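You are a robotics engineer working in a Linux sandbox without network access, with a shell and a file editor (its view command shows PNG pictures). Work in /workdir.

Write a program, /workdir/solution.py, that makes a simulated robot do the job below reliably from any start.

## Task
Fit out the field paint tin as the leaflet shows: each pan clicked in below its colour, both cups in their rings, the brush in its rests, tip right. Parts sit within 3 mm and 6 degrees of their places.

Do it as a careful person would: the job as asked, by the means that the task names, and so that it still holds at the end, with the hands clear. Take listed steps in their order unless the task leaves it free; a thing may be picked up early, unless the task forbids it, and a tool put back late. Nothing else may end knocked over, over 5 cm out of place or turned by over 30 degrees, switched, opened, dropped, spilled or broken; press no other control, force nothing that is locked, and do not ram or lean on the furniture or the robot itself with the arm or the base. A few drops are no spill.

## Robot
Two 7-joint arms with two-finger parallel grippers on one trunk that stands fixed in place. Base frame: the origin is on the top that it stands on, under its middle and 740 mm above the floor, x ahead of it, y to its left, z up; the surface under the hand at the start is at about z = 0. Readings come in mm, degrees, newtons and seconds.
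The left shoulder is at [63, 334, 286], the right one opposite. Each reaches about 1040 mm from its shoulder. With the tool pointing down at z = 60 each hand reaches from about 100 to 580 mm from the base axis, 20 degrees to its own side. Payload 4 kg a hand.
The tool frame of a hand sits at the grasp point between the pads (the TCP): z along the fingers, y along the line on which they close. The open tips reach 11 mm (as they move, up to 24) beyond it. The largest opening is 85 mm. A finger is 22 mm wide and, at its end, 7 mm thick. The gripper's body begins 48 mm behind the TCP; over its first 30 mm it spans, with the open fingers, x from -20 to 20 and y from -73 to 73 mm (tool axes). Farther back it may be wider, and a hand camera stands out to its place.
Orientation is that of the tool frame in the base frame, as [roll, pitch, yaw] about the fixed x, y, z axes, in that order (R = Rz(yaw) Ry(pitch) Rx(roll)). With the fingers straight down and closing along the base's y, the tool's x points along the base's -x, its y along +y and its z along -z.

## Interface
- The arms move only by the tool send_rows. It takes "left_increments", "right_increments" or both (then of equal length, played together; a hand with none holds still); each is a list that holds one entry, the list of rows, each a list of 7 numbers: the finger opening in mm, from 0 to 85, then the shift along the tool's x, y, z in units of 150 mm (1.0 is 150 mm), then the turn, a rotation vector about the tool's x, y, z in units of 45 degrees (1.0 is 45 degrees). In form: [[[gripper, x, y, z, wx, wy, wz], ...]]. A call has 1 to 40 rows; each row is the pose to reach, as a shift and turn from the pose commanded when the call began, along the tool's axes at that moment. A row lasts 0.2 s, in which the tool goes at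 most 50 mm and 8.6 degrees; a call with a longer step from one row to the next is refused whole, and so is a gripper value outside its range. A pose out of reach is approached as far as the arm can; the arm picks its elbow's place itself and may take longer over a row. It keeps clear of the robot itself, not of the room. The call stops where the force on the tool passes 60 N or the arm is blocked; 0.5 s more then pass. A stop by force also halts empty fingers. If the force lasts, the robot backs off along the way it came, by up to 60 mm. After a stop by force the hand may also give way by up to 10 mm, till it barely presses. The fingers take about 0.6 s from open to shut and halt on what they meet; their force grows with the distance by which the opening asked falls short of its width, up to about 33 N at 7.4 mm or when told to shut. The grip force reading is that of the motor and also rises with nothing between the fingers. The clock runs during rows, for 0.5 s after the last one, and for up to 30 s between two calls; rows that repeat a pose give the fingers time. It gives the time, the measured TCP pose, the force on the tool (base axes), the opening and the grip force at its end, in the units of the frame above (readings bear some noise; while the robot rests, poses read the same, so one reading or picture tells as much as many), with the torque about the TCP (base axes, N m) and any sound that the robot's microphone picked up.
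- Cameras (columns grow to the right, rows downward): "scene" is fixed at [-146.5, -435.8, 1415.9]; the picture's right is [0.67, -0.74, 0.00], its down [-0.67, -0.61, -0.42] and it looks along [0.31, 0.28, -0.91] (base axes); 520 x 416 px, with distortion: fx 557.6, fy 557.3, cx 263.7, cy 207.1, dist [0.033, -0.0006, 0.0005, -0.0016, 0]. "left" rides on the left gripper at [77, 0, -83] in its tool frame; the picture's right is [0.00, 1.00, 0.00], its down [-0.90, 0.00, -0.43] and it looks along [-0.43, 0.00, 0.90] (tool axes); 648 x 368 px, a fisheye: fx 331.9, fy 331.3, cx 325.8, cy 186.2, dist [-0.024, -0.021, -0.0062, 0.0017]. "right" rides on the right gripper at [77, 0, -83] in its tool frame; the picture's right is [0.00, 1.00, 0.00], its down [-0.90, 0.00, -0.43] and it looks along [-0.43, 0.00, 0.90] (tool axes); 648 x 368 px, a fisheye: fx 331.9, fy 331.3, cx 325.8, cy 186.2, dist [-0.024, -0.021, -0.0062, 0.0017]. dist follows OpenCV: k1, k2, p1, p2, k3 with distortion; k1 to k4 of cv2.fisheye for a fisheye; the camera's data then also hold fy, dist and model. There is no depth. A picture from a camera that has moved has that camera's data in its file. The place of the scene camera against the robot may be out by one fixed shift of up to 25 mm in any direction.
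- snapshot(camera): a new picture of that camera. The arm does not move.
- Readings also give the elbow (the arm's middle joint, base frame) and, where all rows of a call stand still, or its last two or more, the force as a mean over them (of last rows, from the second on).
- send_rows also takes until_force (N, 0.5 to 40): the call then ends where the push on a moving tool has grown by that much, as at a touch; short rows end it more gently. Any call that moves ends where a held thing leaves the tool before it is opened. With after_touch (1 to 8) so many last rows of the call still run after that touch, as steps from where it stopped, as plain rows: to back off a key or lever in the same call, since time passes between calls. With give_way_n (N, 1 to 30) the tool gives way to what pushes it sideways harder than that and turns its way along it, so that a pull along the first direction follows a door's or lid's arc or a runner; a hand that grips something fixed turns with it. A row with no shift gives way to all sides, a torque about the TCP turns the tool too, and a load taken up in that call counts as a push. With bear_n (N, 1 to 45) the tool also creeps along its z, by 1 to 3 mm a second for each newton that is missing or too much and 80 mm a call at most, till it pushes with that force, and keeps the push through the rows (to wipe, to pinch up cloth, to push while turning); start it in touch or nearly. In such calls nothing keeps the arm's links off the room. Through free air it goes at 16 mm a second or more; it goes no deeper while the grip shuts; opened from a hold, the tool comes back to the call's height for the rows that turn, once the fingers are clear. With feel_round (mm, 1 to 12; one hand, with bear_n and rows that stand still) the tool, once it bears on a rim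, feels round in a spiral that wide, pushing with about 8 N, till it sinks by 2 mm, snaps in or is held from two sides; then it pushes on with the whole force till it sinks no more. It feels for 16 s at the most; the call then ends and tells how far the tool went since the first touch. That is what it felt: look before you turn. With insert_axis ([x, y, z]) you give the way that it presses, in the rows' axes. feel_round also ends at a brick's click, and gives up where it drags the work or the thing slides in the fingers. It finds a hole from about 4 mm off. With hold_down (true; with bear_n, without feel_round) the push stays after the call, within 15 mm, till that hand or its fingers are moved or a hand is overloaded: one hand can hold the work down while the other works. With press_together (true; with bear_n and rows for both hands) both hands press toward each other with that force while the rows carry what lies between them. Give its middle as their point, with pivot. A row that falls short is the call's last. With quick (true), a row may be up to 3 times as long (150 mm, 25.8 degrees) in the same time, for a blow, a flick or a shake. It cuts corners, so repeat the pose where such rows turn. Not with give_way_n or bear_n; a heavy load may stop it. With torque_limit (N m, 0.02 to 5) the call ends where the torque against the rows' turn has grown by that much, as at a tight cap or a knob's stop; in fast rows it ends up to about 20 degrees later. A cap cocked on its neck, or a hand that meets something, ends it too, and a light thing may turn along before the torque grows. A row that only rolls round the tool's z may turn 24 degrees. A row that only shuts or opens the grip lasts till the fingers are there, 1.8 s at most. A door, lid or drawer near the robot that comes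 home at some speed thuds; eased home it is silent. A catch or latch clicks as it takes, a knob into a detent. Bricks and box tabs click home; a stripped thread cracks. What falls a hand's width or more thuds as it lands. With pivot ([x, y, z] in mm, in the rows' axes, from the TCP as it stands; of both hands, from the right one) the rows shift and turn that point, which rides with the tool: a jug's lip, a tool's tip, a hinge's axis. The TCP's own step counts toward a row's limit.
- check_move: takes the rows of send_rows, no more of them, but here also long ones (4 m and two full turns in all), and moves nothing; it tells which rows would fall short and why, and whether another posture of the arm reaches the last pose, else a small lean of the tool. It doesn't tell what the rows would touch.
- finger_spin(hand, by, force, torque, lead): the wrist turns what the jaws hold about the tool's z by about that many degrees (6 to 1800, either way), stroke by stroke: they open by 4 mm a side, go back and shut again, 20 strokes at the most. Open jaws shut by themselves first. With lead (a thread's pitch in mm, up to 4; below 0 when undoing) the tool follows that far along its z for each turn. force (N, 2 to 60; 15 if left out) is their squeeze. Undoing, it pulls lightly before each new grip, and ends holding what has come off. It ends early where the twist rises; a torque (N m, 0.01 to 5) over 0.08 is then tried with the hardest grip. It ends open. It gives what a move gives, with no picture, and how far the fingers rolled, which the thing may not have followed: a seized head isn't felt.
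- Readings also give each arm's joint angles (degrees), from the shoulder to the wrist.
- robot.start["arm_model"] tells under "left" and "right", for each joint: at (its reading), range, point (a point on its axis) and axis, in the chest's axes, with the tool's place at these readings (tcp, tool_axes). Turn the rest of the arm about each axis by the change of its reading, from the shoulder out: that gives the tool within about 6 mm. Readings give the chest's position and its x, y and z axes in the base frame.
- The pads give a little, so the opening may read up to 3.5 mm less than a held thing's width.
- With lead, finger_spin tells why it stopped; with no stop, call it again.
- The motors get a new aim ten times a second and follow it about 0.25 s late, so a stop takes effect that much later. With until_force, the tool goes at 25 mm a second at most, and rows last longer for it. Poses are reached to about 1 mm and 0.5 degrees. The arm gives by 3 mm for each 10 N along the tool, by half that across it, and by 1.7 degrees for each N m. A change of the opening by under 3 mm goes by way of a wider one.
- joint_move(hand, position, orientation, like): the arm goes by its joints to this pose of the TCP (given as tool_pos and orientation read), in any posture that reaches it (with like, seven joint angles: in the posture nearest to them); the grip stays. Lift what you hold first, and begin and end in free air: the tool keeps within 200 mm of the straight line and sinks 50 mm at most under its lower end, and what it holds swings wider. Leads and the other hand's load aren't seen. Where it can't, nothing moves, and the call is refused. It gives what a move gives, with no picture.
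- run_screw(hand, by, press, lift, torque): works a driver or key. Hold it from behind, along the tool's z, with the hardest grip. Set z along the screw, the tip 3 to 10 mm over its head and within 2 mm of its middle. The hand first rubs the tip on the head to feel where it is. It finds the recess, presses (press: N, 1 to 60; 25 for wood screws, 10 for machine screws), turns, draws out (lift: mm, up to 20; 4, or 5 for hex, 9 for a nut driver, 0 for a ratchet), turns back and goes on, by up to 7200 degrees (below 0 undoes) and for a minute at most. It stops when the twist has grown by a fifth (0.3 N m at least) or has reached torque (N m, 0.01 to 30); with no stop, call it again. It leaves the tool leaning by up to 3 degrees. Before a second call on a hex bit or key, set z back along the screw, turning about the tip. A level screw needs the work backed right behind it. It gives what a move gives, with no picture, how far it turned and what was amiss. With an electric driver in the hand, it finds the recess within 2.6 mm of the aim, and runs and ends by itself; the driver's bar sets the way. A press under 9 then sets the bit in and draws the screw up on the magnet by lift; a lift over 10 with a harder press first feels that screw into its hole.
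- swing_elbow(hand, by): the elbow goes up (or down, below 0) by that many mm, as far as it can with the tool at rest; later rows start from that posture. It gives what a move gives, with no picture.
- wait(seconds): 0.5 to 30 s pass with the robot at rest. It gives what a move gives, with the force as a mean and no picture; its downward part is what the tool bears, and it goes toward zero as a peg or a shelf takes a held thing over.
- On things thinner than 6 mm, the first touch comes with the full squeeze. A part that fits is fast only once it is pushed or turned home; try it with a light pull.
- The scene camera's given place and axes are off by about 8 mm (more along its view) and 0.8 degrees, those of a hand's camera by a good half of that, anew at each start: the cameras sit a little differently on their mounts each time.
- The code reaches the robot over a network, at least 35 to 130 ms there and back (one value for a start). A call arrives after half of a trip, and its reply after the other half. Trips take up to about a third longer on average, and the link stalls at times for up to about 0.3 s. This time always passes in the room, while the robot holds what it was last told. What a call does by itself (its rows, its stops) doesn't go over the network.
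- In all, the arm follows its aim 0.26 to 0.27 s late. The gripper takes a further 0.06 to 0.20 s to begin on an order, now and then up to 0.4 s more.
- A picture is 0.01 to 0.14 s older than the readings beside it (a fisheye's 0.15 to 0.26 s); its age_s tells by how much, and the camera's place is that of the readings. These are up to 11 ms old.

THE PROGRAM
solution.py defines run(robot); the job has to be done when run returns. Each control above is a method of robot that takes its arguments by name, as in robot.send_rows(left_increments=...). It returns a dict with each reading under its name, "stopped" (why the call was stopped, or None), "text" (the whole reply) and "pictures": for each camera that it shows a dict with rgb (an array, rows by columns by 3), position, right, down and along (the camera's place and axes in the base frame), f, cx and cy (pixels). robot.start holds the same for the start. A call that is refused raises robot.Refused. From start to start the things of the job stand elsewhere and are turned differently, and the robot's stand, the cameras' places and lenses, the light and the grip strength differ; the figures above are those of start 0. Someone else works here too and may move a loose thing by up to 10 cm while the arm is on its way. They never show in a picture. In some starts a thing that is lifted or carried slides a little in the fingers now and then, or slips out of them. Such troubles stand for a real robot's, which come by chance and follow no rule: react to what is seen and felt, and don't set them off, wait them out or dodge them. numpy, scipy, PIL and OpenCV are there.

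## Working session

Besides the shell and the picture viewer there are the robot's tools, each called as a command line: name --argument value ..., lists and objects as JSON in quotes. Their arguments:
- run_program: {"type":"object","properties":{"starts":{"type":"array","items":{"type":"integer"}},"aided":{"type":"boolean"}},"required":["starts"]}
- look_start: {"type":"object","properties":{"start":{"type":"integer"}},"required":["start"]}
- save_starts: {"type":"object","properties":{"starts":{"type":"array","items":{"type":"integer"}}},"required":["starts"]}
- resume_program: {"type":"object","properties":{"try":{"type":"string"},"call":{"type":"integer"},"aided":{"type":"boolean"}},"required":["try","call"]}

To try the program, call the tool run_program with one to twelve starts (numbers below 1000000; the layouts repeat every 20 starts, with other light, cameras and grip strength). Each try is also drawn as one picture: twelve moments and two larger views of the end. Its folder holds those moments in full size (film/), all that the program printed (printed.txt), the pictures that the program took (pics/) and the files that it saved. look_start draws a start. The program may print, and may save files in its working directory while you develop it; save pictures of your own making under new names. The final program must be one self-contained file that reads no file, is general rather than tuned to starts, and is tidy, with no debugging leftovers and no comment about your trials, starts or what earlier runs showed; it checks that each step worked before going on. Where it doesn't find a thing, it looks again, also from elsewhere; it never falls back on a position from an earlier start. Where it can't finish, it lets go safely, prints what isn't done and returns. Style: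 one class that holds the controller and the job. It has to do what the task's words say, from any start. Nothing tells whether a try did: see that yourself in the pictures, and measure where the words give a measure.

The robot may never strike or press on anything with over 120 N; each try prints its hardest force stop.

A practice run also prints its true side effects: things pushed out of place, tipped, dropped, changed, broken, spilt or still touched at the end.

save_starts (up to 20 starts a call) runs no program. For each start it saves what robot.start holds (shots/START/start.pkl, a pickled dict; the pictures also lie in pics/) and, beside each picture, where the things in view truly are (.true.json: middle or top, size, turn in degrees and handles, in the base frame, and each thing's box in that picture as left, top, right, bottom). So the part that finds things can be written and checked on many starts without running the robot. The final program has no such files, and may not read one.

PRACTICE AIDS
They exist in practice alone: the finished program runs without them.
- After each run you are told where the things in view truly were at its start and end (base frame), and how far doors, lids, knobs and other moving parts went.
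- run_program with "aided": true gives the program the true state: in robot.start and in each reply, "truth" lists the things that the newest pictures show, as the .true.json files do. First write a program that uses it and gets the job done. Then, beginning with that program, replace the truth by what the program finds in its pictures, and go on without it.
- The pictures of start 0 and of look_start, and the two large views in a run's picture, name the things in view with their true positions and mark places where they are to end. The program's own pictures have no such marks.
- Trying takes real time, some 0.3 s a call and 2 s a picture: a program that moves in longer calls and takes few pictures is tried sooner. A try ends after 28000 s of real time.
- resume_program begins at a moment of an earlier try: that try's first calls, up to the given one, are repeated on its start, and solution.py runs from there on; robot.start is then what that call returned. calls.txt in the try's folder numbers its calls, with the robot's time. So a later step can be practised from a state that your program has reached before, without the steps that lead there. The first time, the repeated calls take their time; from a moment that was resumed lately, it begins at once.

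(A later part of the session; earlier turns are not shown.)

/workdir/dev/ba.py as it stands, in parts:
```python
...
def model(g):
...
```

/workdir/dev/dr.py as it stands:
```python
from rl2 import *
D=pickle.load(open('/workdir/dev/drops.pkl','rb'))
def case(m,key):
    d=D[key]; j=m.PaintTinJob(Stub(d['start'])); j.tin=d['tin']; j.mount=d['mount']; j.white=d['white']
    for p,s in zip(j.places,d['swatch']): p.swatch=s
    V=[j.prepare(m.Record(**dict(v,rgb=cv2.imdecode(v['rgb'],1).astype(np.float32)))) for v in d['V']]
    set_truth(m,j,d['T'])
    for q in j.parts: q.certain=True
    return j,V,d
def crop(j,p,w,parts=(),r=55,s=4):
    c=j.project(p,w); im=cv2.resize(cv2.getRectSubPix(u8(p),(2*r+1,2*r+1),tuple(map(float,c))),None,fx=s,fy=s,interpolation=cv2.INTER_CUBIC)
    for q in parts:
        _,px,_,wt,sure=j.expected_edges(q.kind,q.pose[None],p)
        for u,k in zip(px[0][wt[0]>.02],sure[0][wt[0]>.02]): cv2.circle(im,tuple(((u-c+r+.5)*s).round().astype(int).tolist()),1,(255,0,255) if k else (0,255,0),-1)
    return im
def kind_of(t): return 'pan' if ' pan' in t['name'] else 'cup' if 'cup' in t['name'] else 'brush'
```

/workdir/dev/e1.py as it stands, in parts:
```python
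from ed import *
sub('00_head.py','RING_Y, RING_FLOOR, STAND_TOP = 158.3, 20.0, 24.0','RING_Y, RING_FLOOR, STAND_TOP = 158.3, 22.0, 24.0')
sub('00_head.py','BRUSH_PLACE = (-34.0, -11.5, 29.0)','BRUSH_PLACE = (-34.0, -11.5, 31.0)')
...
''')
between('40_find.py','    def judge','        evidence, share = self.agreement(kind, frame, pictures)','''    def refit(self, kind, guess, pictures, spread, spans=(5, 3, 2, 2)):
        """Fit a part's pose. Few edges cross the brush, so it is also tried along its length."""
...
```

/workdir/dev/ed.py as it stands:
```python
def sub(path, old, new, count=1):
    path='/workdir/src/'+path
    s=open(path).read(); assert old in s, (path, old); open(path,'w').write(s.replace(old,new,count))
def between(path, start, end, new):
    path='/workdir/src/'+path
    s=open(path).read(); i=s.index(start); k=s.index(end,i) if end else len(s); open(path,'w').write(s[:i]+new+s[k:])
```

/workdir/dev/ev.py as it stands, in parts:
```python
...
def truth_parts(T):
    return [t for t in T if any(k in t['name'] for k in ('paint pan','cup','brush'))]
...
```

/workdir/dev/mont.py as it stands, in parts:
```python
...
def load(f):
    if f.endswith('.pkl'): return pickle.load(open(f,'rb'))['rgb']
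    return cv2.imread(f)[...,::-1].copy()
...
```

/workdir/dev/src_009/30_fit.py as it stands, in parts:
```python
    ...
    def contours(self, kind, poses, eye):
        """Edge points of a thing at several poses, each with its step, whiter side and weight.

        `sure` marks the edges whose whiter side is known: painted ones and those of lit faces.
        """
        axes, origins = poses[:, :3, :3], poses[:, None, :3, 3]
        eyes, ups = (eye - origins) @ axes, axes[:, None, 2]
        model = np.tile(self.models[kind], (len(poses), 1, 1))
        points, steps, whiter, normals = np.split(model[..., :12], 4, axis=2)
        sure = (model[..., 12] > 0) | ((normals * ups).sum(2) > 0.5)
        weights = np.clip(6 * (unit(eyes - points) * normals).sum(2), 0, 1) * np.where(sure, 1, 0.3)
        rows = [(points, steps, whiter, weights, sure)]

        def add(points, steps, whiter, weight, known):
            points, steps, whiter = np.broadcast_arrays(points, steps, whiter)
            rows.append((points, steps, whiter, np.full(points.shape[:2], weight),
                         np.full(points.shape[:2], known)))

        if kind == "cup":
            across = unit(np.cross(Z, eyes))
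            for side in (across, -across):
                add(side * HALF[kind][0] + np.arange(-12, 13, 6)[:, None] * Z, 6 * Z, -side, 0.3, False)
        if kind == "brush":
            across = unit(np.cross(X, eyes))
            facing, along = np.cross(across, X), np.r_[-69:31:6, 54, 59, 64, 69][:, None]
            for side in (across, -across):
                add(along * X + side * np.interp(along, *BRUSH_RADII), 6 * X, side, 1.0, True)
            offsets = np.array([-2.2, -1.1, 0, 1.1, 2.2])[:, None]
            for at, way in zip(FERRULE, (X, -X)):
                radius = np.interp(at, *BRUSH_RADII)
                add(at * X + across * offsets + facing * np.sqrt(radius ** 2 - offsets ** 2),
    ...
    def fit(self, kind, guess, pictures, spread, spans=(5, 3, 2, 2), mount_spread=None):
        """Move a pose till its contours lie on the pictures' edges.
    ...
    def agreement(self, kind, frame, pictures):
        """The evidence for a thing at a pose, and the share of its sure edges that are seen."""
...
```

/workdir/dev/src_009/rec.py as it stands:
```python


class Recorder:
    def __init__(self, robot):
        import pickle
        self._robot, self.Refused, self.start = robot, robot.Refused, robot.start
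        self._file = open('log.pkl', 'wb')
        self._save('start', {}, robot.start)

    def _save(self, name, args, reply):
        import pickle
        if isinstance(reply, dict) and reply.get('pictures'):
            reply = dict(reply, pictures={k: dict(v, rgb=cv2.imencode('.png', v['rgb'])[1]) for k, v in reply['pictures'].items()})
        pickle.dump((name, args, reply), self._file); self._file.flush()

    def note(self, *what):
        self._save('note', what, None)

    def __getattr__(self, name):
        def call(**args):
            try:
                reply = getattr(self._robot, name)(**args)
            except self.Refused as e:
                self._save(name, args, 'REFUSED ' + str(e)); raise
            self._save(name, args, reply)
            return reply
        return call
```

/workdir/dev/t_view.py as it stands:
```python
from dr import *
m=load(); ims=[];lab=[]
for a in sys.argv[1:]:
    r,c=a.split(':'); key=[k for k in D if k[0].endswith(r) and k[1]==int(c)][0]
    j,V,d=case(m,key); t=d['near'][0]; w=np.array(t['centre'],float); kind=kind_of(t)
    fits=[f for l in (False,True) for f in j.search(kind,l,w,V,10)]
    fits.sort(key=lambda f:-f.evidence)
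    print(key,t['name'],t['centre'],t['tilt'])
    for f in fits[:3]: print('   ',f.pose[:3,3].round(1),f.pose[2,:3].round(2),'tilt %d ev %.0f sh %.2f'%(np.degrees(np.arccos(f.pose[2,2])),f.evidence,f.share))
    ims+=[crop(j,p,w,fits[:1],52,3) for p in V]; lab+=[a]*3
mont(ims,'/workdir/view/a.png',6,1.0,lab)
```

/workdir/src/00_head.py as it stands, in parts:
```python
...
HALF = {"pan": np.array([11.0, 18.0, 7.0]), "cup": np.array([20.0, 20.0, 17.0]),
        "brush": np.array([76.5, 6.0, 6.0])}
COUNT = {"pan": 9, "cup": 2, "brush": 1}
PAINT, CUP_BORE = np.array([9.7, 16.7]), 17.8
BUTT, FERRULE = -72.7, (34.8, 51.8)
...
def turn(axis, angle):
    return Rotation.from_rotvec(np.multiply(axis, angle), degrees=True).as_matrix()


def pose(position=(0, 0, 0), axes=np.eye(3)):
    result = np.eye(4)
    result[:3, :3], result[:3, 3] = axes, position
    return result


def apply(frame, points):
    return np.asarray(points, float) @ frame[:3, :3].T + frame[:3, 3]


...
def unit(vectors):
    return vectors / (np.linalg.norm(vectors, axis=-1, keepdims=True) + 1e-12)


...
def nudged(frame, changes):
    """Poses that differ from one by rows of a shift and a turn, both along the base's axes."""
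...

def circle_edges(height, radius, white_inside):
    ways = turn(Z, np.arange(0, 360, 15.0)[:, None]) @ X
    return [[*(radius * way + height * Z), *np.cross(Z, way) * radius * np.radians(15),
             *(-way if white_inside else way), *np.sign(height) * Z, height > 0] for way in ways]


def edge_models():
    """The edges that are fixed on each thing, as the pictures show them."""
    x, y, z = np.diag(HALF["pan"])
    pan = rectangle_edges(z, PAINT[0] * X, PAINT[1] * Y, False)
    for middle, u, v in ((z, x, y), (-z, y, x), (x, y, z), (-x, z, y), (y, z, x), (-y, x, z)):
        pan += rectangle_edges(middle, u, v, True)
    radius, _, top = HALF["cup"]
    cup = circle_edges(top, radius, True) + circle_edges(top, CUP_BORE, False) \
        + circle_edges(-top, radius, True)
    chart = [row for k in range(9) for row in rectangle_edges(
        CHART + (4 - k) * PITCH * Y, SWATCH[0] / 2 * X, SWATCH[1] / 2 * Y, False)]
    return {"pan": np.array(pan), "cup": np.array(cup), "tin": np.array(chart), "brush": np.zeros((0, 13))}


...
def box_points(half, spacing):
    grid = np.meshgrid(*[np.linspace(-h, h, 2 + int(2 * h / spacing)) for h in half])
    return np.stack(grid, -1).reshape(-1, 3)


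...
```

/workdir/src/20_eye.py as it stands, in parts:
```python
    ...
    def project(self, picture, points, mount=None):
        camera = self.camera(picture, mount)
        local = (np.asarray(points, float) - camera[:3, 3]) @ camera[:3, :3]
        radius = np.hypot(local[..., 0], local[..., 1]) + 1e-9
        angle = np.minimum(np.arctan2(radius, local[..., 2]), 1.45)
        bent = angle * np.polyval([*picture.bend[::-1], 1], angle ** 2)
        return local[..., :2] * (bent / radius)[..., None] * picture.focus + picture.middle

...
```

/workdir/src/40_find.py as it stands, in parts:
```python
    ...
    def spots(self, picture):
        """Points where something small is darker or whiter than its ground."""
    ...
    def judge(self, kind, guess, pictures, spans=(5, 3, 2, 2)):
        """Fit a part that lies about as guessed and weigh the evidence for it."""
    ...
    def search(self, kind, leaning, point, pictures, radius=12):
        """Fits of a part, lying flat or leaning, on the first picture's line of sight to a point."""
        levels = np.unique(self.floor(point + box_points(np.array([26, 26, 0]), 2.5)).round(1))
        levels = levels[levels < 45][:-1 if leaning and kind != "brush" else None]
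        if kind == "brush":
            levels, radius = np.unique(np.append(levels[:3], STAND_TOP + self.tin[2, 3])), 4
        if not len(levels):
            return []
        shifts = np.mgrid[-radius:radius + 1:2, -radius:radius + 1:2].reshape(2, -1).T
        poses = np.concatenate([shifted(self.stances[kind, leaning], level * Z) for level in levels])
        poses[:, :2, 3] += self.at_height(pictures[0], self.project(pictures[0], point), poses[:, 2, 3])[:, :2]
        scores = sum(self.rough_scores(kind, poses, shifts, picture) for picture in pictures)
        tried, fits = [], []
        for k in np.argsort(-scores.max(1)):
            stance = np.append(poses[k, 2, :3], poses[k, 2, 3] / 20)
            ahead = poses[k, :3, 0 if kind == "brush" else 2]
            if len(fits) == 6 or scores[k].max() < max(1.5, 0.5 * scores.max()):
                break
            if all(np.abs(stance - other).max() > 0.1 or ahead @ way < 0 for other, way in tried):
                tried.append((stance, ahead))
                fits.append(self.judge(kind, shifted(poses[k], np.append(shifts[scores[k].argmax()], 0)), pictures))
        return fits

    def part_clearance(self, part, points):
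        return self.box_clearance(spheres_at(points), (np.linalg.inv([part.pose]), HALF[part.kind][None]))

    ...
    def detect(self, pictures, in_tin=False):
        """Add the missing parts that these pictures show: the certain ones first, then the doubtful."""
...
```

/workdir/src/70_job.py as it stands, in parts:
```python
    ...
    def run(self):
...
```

View /workdir/view/a.png

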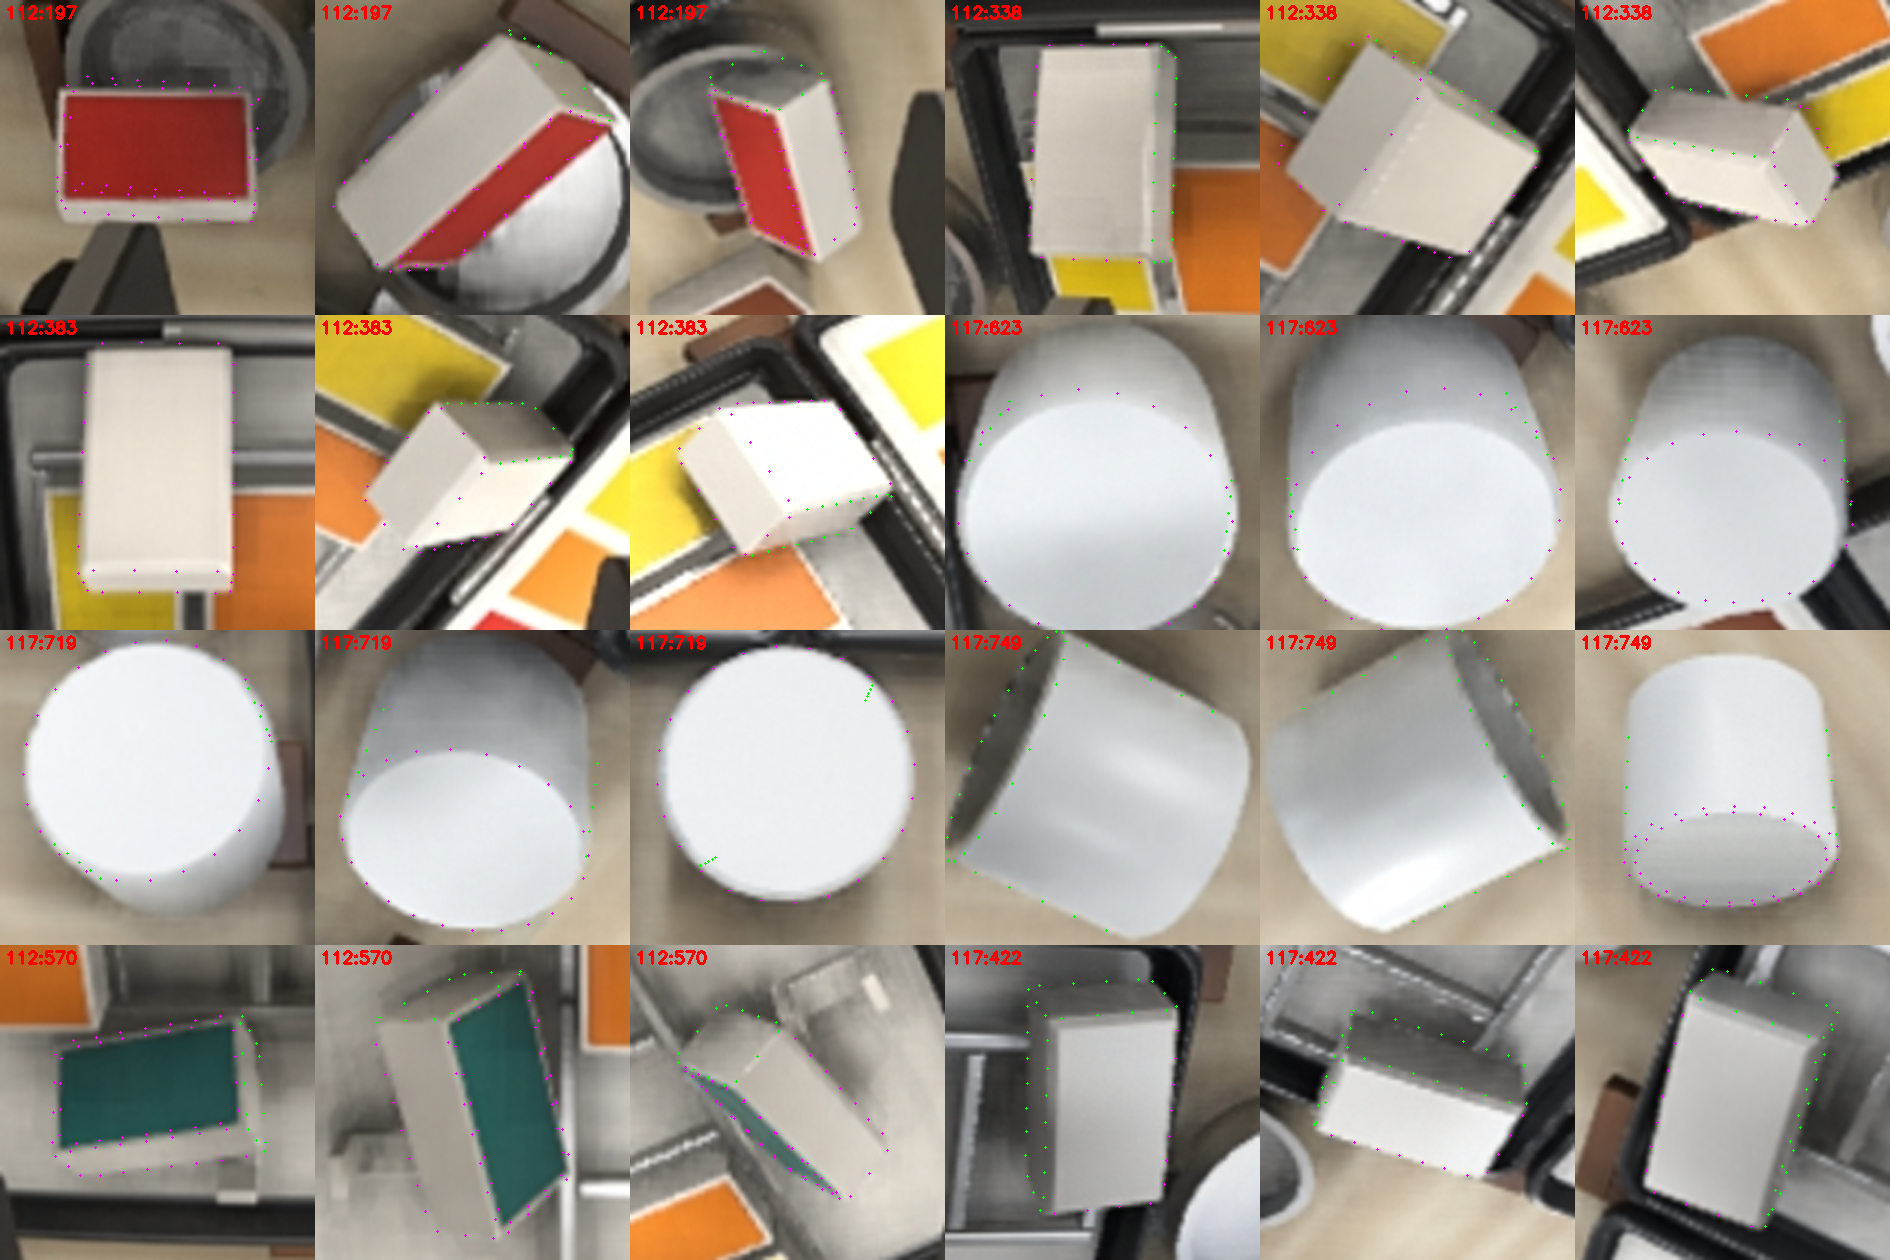

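```bash
cd /workdir/dev; cat > /tmp/e.py <<'EOF'
import sys; sys.path.insert(0,'/workdir/dev')
from ed import *
between('00_head.py','def circle_edges','def edge_models','''def circle_edges(height, radius, whiter, normal):
    """Edge rows for a circle round z; the whiter side and the face's normal are given at its x."""
    return [[*(axes @ (radius, 0, height)), *(axes @ Y * radius * np.radians(15)), *(axes @ whiter), *(axes @ normal), 0]
            for axes in turn(Z, np.arange(0, 360, 15.0)[:, None])]


''')
between('00_head.py','''    cup = circle_edges''','''    chart = [row''','''    cup = circle_edges(top, CUP_BORE, X, Z)
    for side in (1, -1):
        cup += circle_edges(side * top, radius, -X, side * Z) + circle_edges(side * top, radius, -side * Z, X)
''')
between('30_fit.py','''        sure = (model[..., 12]''','''        weights = np.clip(6''','''        lit, lit_beyond = (normals * ups).sum(2), -(whiter * ups).sum(2)
        crease = ((eyes - points) * whiter).sum(2) < 0
        sure = (model[..., 12] > 0) | (lit > 0.5) & (~crease | (lit > lit_beyond + 0.6))
''')
sub('30_fit.py','''        `sure` marks the edges whose whiter side is known: painted ones and those of lit faces.
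''','''        `sure` marks the edges whose whiter side is known: painted ones, and those of a lit face
        that doesn't border on another lit face.
''')
sub('30_fit.py','''            across = unit(np.cross(Z, eyes))
            for side in (across, -across):
                add(side * HALF[kind][0] + np.arange(-12, 13, 6)[:, None] * Z, 6 * Z, -side, 0.3, False)
''','''            across, lying = unit(np.cross(Z, eyes)), np.abs(ups[..., 2]) < 0.5
            for side in (across, -across):
                add(side * HALF[kind][0] + np.arange(-12, 13, 6)[:, None] * Z, 6 * Z, -side, 0.3 + 0.7 * lying, lying)
''')
EOF
python /tmp/e.py; cd ..; ./build.sh rec.py run_rec.py; cd dev; python t_view.py 112:197 112:338 112:383 117:623 117:719 117:749 112:570 117:422 117:580 114:300 114:364
```

```text
('011t112', 197) red paint pan [295.0, 34.0, 38.0] 56
    [295.5  33.9  35.7] [-0.83  0.16  0.53] tilt 58 ev 15 sh 0.50
    [295.4  33.8  36.6] [-0.84 -0.2  -0.51] tilt 120 ev 4 sh 0.61
    [290.7  32.4  29.1] [-1.  0. -0.] tilt 90 ev 1 sh 0.43
('011t112', 338) pink paint pan [344.0, -34.0, 41.0] 141
    [344.  -33.9  40. ] [-0.03  0.58 -0.81] tilt 144 ev 20 sh 0.71
    [343.9 -33.9  39.8] [-0.03  0.58 -0.82] tilt 144 ev 20 sh 0.72
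    [344.  -33.8  39.8] [-0.05  0.65 -0.76] tilt 139 ev 18 sh 0.69
('011t112', 383) pink paint pan [344.0, -34.0, 41.0] 141
    [344.8 -34.2  40.5] [-0.02  0.64 -0.77] tilt 140 ev 28 sh 0.89
    [344.4 -34.1  40.1] [-0.02  0.6  -0.8 ] tilt 143 ev 24 sh 0.78
    [344.  -34.2  40.7] [-0.01  0.59 -0.81] tilt 143 ev 23 sh 0.80
('011t117', 623) water cup [361.0, -236.0, 38.0] 171
    [ 359.8 -233.8   38.4] [ 0.03  0.27 -0.96] tilt 164 ev 2 sh 0.45
    [ 360.2 -236.5   35.6] [ 0.   -0.01 -1.  ] tilt 179 ev 0 sh 0.45
('011t117', 719) water cup [361.0, -236.0, 38.0] 171
    [ 361.2 -234.    37.8] [ 0.    0.27 -0.96] tilt 164 ev 29 sh 0.83
    [ 362.2 -233.5   39. ] [ 0.05  0.33 -0.94] tilt 160 ev 18 sh 0.69
    [ 360.5 -236.5   35.2] [-0. -0. -1.] tilt 179 ev 13 sh 0.61
('011t117', 749) water cup [425.0, -393.0, 38.0] 91
    [ 424.8 -391.4   37.7] [-0.  1. -0.] tilt 90 ev 33 sh 0.78
    [ 424.9 -391.3   37.7] [0. 1. 0.] tilt 89 ev 31 sh 0.78
('011t112', 570) teal paint pan [287.0, -71.0, 34.0] 59
    [287.7 -71.1  33.9] [-0.85 -0.01  0.52] tilt 58 ev 34 sh 0.68
    [281.9 -71.4  36.6] [-1.  0. -0.] tilt 90 ev 6 sh 0.40
    [281.4 -71.3  33.9] [-1. -0.  0.] tilt 89 ev 5 sh 0.39
('011t117', 422) green paint pan [333.0, -191.0, 34.0] 180
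    [ 333.2 -190.7   32.1] [-0.03 -0.01 -1.  ] tilt 178 ev 27 sh 0.83
    [ 333.  -191.2   32.9] [ 0.01  0.   -1.  ] tilt 179 ev 20 sh 0.65
    [ 332.4 -189.9   34.1] [-0.17 -0.03 -0.99] tilt 170 ev 20 sh 0.76
('011t117', 580) water cup [323.0, 86.0, 47.0] 0
    [322.2  86.8  46.9] [-0.  0.  1.] tilt 0 ev 78 sh 0.94
    [322.2  86.8  47. ] [ 0. -0. -1.] tilt 179 ev 43 sh 0.94
    [314.   86.3  42.9] [-0.    0.4   0.92] tilt 23 ev -2 sh 0.38
('010t114', 300) water cup [448.0, 23.0, 35.0] 0
    [447.6  22.5  35. ] [-0.  0.  1.] tilt 0 ev 78 sh 0.94
    [447.7  22.2  35.2] [-0.    0.02  1.  ] tilt 1 ev 63 sh 0.92
    [447.6  22.5  35. ] [ 0.  0. -1.] tilt 179 ev 44 sh 0.94Traceback (most recent call last):
  File "/workdir/dev/t_view.py", line 5, in <module>
    j,V,d=case(m,key); t=d['near'][0]; w=np.array(t['centre'],float); kind=kind_of(t)
                         ~~~~~~~~~^^^
IndexError: list index out of range
```

View /workdir/view/a.png

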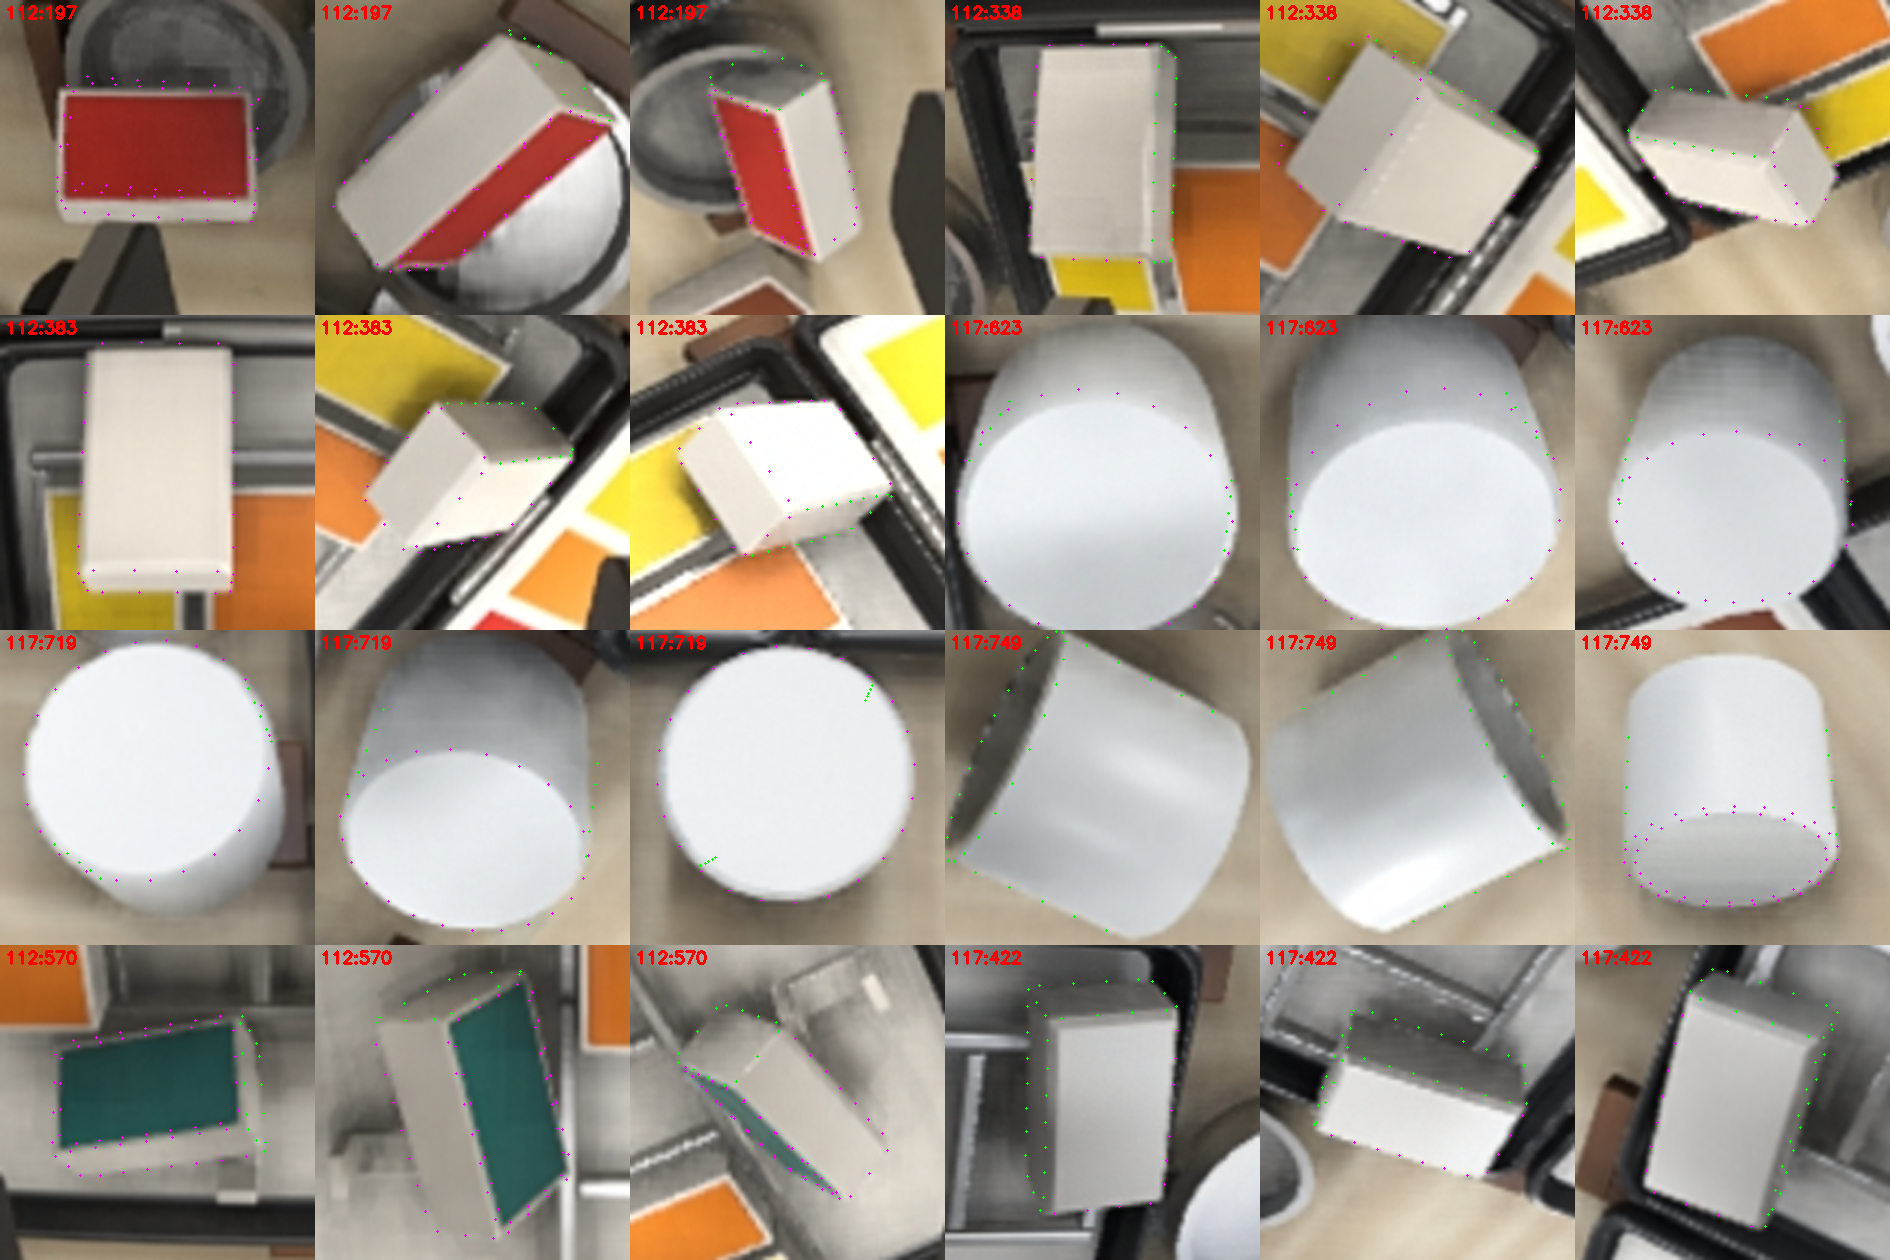

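```bash
cd /workdir/dev; cat > /tmp/v.py <<'EOF'
import sys; sys.path.insert(0,'/workdir/dev')
from dr import *
m=load()
for key in [('011t117',623),('011t117',719),('011t117',749)]:
    j,V,d=case(m,key); t=d['near'][0]; w=np.array(t['centre'],float)
    print(key,t['centre'],t['tilt'],[p.hand for p in V])
    for rb in (17,18,18.5,19,19.5,20):
        cup=m.circle_edges(17,m.CUP_BORE,m.X,m.Z)
        for side,r in ((1,20),(-1,rb)): cup+=m.circle_edges(side*17,r,-m.X,side*m.Z)+m.circle_edges(side*17,r,-side*m.Z,m.X)
        j.models['cup']=np.array(cup)
        f=max([f for l in (False,True) for f in j.search('cup',l,w,V,10)],key=lambda f:f.evidence)
        print('  ',rb,f.pose[:3,3].round(1),f.pose[2,:3].round(2),'tilt %d ev %.0f sh %.2f'%(np.degrees(np.arccos(f.pose[2,2])),f.evidence,f.share),[round(float(j.agreement('cup',f.pose,[p])[1]),2) for p in V])
j,V,d=case(m,('011t112',197)); w=np.array(d['near'][0]['centre'],float); print([p.hand for p in V],[ (j.project(p,w)-p.middle).round() for p in V],d['near'][0])
f=max(j.search('pan',True,w,V,10),key=lambda f:f.evidence)
for k in range(4):
    f=j.judge('pan',f.pose,V); print(f.pose[:3,3].round(1),f.pose[2,:3].round(2),'ev %.0f sh %.2f'%(f.evidence,f.share),[round(float(j.agreement('pan',f.pose,[p])[1]),2) for p in V])
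rng=np.random.default_rng(0); R=[]
for k in range(30):
    g=j.judge('pan',m.nudged(f.pose,rng.normal(0,1,6)*[1.5,1.5,1.5,6,6,6])[0],V); R.append(g)
for g in sorted(R,key=lambda g:-g.evidence)[:30:3]: print(g.pose[:3,3].round(1),g.pose[2,:3].round(2),'ev %.0f sh %.2f'%(g.evidence,g.share),[round(float(j.agreement('pan',g.pose,[p])[1]),2) for p in V])
EOF
python /tmp/v.py
```

```text
('011t117', 623) [361.0, -236.0, 38.0] 171 ['right', 'right', 'right']
   17 [ 359.6 -235.1   42.2] [-0.02  0.46 -0.89] tilt 152 ev 2 sh 0.52 [0.45, 0.64, 0.45]
   18 [ 360.2 -235.    39. ] [-0.02  0.22 -0.98] tilt 167 ev 4 sh 0.48 [0.39, 0.5, 0.53]
   18.5 [ 360.4 -235.1   38.2] [-0.02  0.17 -0.99] tilt 170 ev 22 sh 0.68 [0.58, 0.87, 0.53]
   19 [ 360.3 -235.1   38. ] [-0.02  0.19 -0.98] tilt 169 ev 19 sh 0.65 [0.54, 0.86, 0.47]
   19.5 [ 360.6 -234.6   37.5] [ 0.    0.23 -0.97] tilt 166 ev 15 sh 0.64 [0.62, 0.8, 0.43]
   20 [ 359.8 -233.8   38.4] [ 0.03  0.27 -0.96] tilt 164 ev 2 sh 0.45 [0.37, 0.69, 0.24]
('011t117', 719) [361.0, -236.0, 38.0] 171 ['right', 'right', 'right']
   17 [ 361.2 -234.    37.8] [-0.    0.27  0.96] tilt 15 ev 8 sh 0.45 [0.42, 0.38, 0.51]
   18 [ 359.5 -234.    40.7] [-0.01  0.24 -0.97] tilt 166 ev 7 sh 0.50 [0.59, 0.52, 0.35]
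   18.5 [ 360.1 -234.4   39.2] [-0.03  0.18 -0.98] tilt 169 ev 19 sh 0.65 [0.62, 0.83, 0.48]
   19 [ 360.7 -234.6   38.6] [ 0.03  0.2  -0.98] tilt 168 ev 26 sh 0.77 [0.76, 0.82, 0.68]
   19.5 [ 361.  -234.3   38. ] [ 0.02  0.24 -0.97] tilt 166 ev 30 sh 0.86 [0.79, 0.74, 0.96]
   20 [ 361.2 -234.    37.8] [ 0.    0.27 -0.96] tilt 164 ev 29 sh 0.83 [0.77, 0.69, 0.96]
('011t117', 749) [425.0, -393.0, 38.0] 91 ['right', 'right', 'right']
   17 [ 424.5 -392.1   37.9] [ 0.    1.   -0.01] tilt 90 ev 30 sh 0.79 [0.78, 0.73, 0.81]
   18 [ 424.5 -391.9   37.8] [-0.    1.   -0.01] tilt 90 ev 39 sh 0.87 [0.85, 0.85, 0.84]
   18.5 [ 424.6 -391.9   37.7] [-0.    1.   -0.01] tilt 90 ev 41 sh 0.87 [0.84, 0.88, 0.83]
   19 [ 424.7 -391.6   37.6] [-0.    1.   -0.01] tilt 90 ev 40 sh 0.86 [0.89, 0.89, 0.72]
   19.5 [ 424.8 -391.5   37.6] [-0.  1. -0.] tilt 90 ev 37 sh 0.83 [0.88, 0.89, 0.62]
   20 [ 424.8 -391.4   37.7] [-0.  1. -0.] tilt 90 ev 33 sh 0.78 [0.84, 0.88, 0.52]
['left', 'left', 'left'] [array([-109.,   34.]), array([  47., -109.]), array([77., 77.])] {'name': 'red paint pan', 'centre': [295.0, 34.0, 38.0], 'size': [22.0, 36.0, 14.0], 'yaw': 11.0, 'tilt': 56, 'foot_top_z': [21.0, 56.0]}
[295.3  34.3  38.3] [-0.79  0.27  0.55] ev 38 sh 0.81 [0.95, 0.7, 0.74]
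[295.3  34.3  38.3] [-0.79  0.27  0.55] ev 38 sh 0.81 [0.95, 0.69, 0.75]
[295.3  34.3  38.3] [-0.79  0.27  0.55] ev 38 sh 0.81 [0.96, 0.69, 0.75]
[295.3  34.3  38.3] [-0.79  0.27  0.55] ev 37 sh 0.81 [0.96, 0.69, 0.75]
[295.3  34.3  38.3] [-0.79  0.27  0.55] ev 38 sh 0.82 [0.95, 0.72, 0.74]
[295.3  34.3  38.3] [-0.79  0.27  0.55] ev 38 sh 0.81 [0.96, 0.7, 0.75]
[295.3  34.4  38.4] [-0.8   0.28  0.53] ev 37 sh 0.80 [0.91, 0.72, 0.72]
[295.3  34.2  38.3] [-0.79  0.27  0.55] ev 37 sh 0.81 [0.95, 0.68, 0.73]
[295.2  34.3  38.3] [-0.79  0.28  0.55] ev 37 sh 0.80 [0.96, 0.66, 0.76]
[295.3  34.1  38.6] [-0.8   0.28  0.53] ev 35 sh 0.77 [0.93, 0.66, 0.67]
[295.   34.5  37.8] [-0.76  0.27  0.6 ] ev 26 sh 0.68 [0.96, 0.36, 0.72]
[295.9  33.4  39.1] [-0.78  0.2   0.6 ] ev 21 sh 0.60 [0.94, 0.33, 0.52]
[295.6  34.5  39.4] [-0.82  0.3   0.48] ev 16 sh 0.57 [0.69, 0.54, 0.43]
[293.8  34.9  37. ] [-0.8   0.25  0.54] ev 9 sh 0.48 [0.88, 0.18, 0.36]
```

```bash
cd /workdir/dev; cat > /tmp/e.py <<'EOF'
import sys; sys.path.insert(0,'/workdir/dev')
from ed import *
sub('00_head.py','''    for side in (1, -1):
        cup += circle_edges(side * top, radius, -X, side * Z) + circle_edges(side * top, radius, -side * Z, X)
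''','''    for side, radius in ((1, HALF["cup"][0]), (-1, CUP_BASE)):
        cup += circle_edges(side * top, radius, -X, side * Z) + circle_edges(side * top, radius, -side * Z, X)
''')
sub('00_head.py','''    radius, _, top = HALF["cup"]
''','''    top = HALF["cup"][2]
''')
sub('00_head.py','PAINT, CUP_BORE = np.array([9.7, 16.7]), 17.8','PAINT, CUP_BORE, CUP_BASE = np.array([9.7, 16.7]), 17.8, 19.0')
sub('40_find.py','''np.append(shifts[scores[k].argmax()], 0)), pictures))
        return fits
''','''np.append(shifts[scores[k].argmax()], 0)), pictures))
        if leaning:  # with all six ways free, a fit needs a second run to settle
            fits += [self.judge(kind, fit.pose, pictures) for fit in sorted(fits, key=lambda fit: -fit.evidence)[:2]]
        return fits
''')
EOF
python /tmp/e.py; cd ..; ./build.sh rec.py run_rec.py; cd dev; cat > t_all.py <<'EOF'
"""whole detection on the cached triples: true fits and ghosts"""
from dr import *
import time
m=load(); m.trace=lambda *a:None
part,n=int(sys.argv[1]),int(sys.argv[2]); kinds=sys.argv[3].split(',')
for key in list(D)[part::n]:
    if len(sys.argv)>4 and not any(a in key[0] for a in sys.argv[4:]): continue
    j,V,d=case(m,key); seated=list(j.parts); loose=[t for t in truth_parts(d['T']) if not any(np.linalg.norm(t['centre']-q.pose[:3,3])<3 for q in seated)]
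    allfits=[]; s=j.search
    def rec(*a,**k):
        f=s(*a,**k); allfits.extend(f); return f
    j.search=rec; j.missing=lambda kind: 1 if kind in kinds else 0
    t0=time.time(); j.detect(V,True); dt=time.time()-t0
    def tr(f): return next((t for t in loose if np.linalg.norm(t['centre']-f.pose[:3,3])<(25 if f.kind=='brush' else 12)),None)
    def s1(f): return '%s %s t%d ev %.0f sh %.2f'%(f.kind,m.apply(np.linalg.inv(j.tin),f.pose[:3,3]).round().astype(int).tolist(),np.degrees(np.arccos(np.clip(f.pose[2,2],-1,1))),f.evidence,f.share)
    found=j.parts[len(seated):]
    out=[]
    for t in d['near'][:1]:
        if kind_of(t) not in kinds: continue
        mine=[f for f in found if tr(f) is t]
        best=max([f for f in allfits if tr(f) is t],key=lambda f:f.evidence,default=None)
        out.append('TRUE %s t%d: '%(t['name'][:6],t['tilt'])+(s1(mine[0])+' err %.1f'%np.linalg.norm(mine[0].pose[:3,3]-t['centre']) if mine else 'MISSED '+(s1(best) if best else '')))
    def free(f):
        pts=m.apply(f.pose,m.box_points(.8*m.HALF[f.kind],4)); return all(j.part_clearance(o,pts)>-3 for o in j.parts if o is not f)
    g=max([f for f in allfits if tr(f) is None and free(f)],key=lambda f:f.evidence,default=None)
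    print(key[0][-3:],key[1],'%.0fs'%dt,*out,'| ghost',s1(g) if g else '-','ACCEPTED' if any(tr(f) is None for f in found) else '',flush=True)
EOF
(timeout 570 python t_all.py 0 2 pan,cup > /tmp/a0.txt 2>&1 &) ; timeout 570 python t_all.py 1 2 pan,cup > /tmp/a1.txt 2>&1; sleep 3; sort -k1,1n -k2,2n /tmp/a0.txt /tmp/a1.txt
```

```text
112 67 15s TRUE yellow t0: pan [45, 356, 24] t0 ev 77 sh 0.94 err 0.6 | ghost cup [16, 181, 35] t0 ev 10 sh 0.55 
112 102 26s TRUE yellow t180: pan [12, 281, 24] t179 ev 21 sh 0.72 err 1.2 | ghost cup [16, 177, 35] t0 ev 10 sh 0.55 ACCEPTED
117 71 47s TRUE yellow t90: pan [7, 218, 29] t89 ev 30 sh 0.89 err 0.7 | ghost pan [54, 113, 45] t90 ev 14 sh 0.72 
117 82 33s TRUE yellow t90: pan [7, 218, 29] t89 ev 39 sh 0.84 err 0.9 | ghost pan [91, 57, 39] t96 ev 10 sh 0.60 
117 193 50s TRUE pink p t0: pan [50, 156, 25] t0 ev 83 sh 0.98 err 0.8 | ghost pan [57, 34, 35] t95 ev 11 sh 0.70 
117 249 66s TRUE purple t0: pan [-2, -81, 33] t0 ev 78 sh 0.87 err 0.6 | ghost cup [18, -140, 35] t0 ev 16 sh 0.85 ACCEPTED
117 287 50s TRUE blue p t90: pan [86, 85, 39] t89 ev 27 sh 0.79 err 1.7 | ghost pan [92, -98, 40] t102 ev 11 sh 0.62 
117 296 58s TRUE blue p t90: pan [86, 85, 40] t90 ev 43 sh 0.90 err 1.7 | ghost cup [7, 144, 39] t2 ev 17 sh 0.81 ACCEPTED
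117 357 67s TRUE teal p t18: pan [-39, 79, 34] t18 ev 53 sh 0.79 err 1.3 | ghost pan [45, 85, 46] t98 ev 11 sh 0.69 ACCEPTED
117 366 64s TRUE teal p t18: pan [-39, 80, 34] t18 ev 58 sh 0.84 err 1.4 | ghost pan [45, 64, 45] t90 ev 12 sh 0.69 ACCEPTED
117 422 61s TRUE green  t180: pan [29, -112, 32] t178 ev 30 sh 0.81 err 2.0 | ghost cup [-8, -149, 35] t0 ev 19 sh 0.65 
117 431 48s TRUE green  t180: pan [29, -112, 31] t178 ev 29 sh 0.82 err 2.5 | ghost pan [20, -228, 33] t102 ev 12 sh 0.58 
117 455 47s TRUE green  t180: pan [31, -114, 32] t179 ev 34 sh 0.81 err 1.5 | ghost pan [91, 69, 42] t108 ev 11 sh 0.72 
117 464 48s TRUE green  t180: pan [30, -114, 32] t179 ev 33 sh 0.82 err 1.8 | ghost pan [61, -46, 43] t104 ev 12 sh 0.66 ACCEPTED
117 580 45s TRUE water  t0: cup [18, 166, 47] t0 ev 78 sh 0.94 err 1.2 | ghost pan [43, 110, 29] t179 ev 14 sh 0.63 
117 623 43s TRUE water  t171: MISSED cup [57, -159, 35] t179 ev -7 sh 0.33 | ghost pan [93, -7, 41] t108 ev 10 sh 0.64 
117 659 69s | ghost pan [6, -226, 36] t108 ev 17 sh 0.55 
117 669 58s TRUE water  t0: cup [2, 160, 38] t0 ev 56 sh 0.81 err 1.3 | ghost pan [90, -72, 40] t90 ev 11 sh 0.64 
117 679 51s | ghost cup [11, -133, 35] t0 ev 10 sh 0.56 
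117 690 54s | ghost pan [63, 54, 37] t71 ev 11 sh 0.67 
117 719 50s TRUE water  t171: cup [56, -155, 38] t166 ev 25 sh 0.78 err 1.6 | ghost pan [46, -74, 42] t138 ev 8 sh 0.49 
117 749 17s TRUE water  t91: cup [120, -313, 37] t90 ev 41 sh 0.87 err 1.4 | ghost cup [9, -194, 38] t1 ev 14 sh 0.89 ACCEPTED
```

```bash
cd /workdir/dev; cat > /tmp/v.py <<'EOF'
import sys; sys.path.insert(0,'/workdir/dev')
from dr import *
import cProfile,pstats
m=load(); m.trace=lambda *a:None
j,V,d=case(m,('011t117',659)); j.missing=lambda k:k=='pan'
print(len([s for p in V for s in j.spots(p)]))
cProfile.run('j.detect(V,True)','/tmp/prof'); pstats.Stats('/tmp/prof').sort_stats('cumtime').print_stats(18)
EOF
python /tmp/v.py | cut -c1-150 | head -40
```

```text
114
Tue Dec 22 14:14:42 2026    /tmp/prof

         5155538 function calls (5153798 primitive calls) in 48.194 seconds

   Ordered by: cumulative time
   List reduced from 249 to 18 due to restriction <18>

   ncalls  tottime  percall  cumtime  percall filename:lineno(function)
        1    0.000    0.000   48.194   48.194 {built-in method builtins.exec}
        1    0.000    0.000   48.194   48.194 <string>:1(<module>)
        1    0.024    0.024   48.194   48.194 /workdir/solution.py:1036(detect)
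      164    0.033    0.000   47.500    0.290 /workdir/solution.py:996(search)
      880    0.030    0.000   39.974    0.045 {built-in method builtins.sum}
      533    0.054    0.000   37.508    0.070 /workdir/solution.py:1007(<genexpr>)
      375    7.969    0.021   37.454    0.100 /workdir/solution.py:926(rough_scores)
     7545    1.416    0.000   27.285    0.004 /workdir/solution.py:712(expected_edges)
     7545    5.528    0.001   12.474    0.002 /workdir/solution.py:670(contours)
    23135    9.430    0.000   11.176    0.000 /workdir/solution.py:587(project)
      608    0.028    0.000    9.703    0.016 /workdir/solution.py:981(judge)
   167189    9.098    0.000    9.098    0.000 {method 'reduce' of 'numpy.ufunc' objects}
    44895    0.030    0.000    4.736    0.000 {method 'sum' of 'numpy.ndarray' objects}
      608    0.006    0.000    4.216    0.007 /workdir/solution.py:970(refit)
      608    0.267    0.000    4.204    0.007 /workdir/solution.py:743(fit)
     7170    0.574    0.000    3.595    0.001 /workdir/solution.py:721(find_edges)
```

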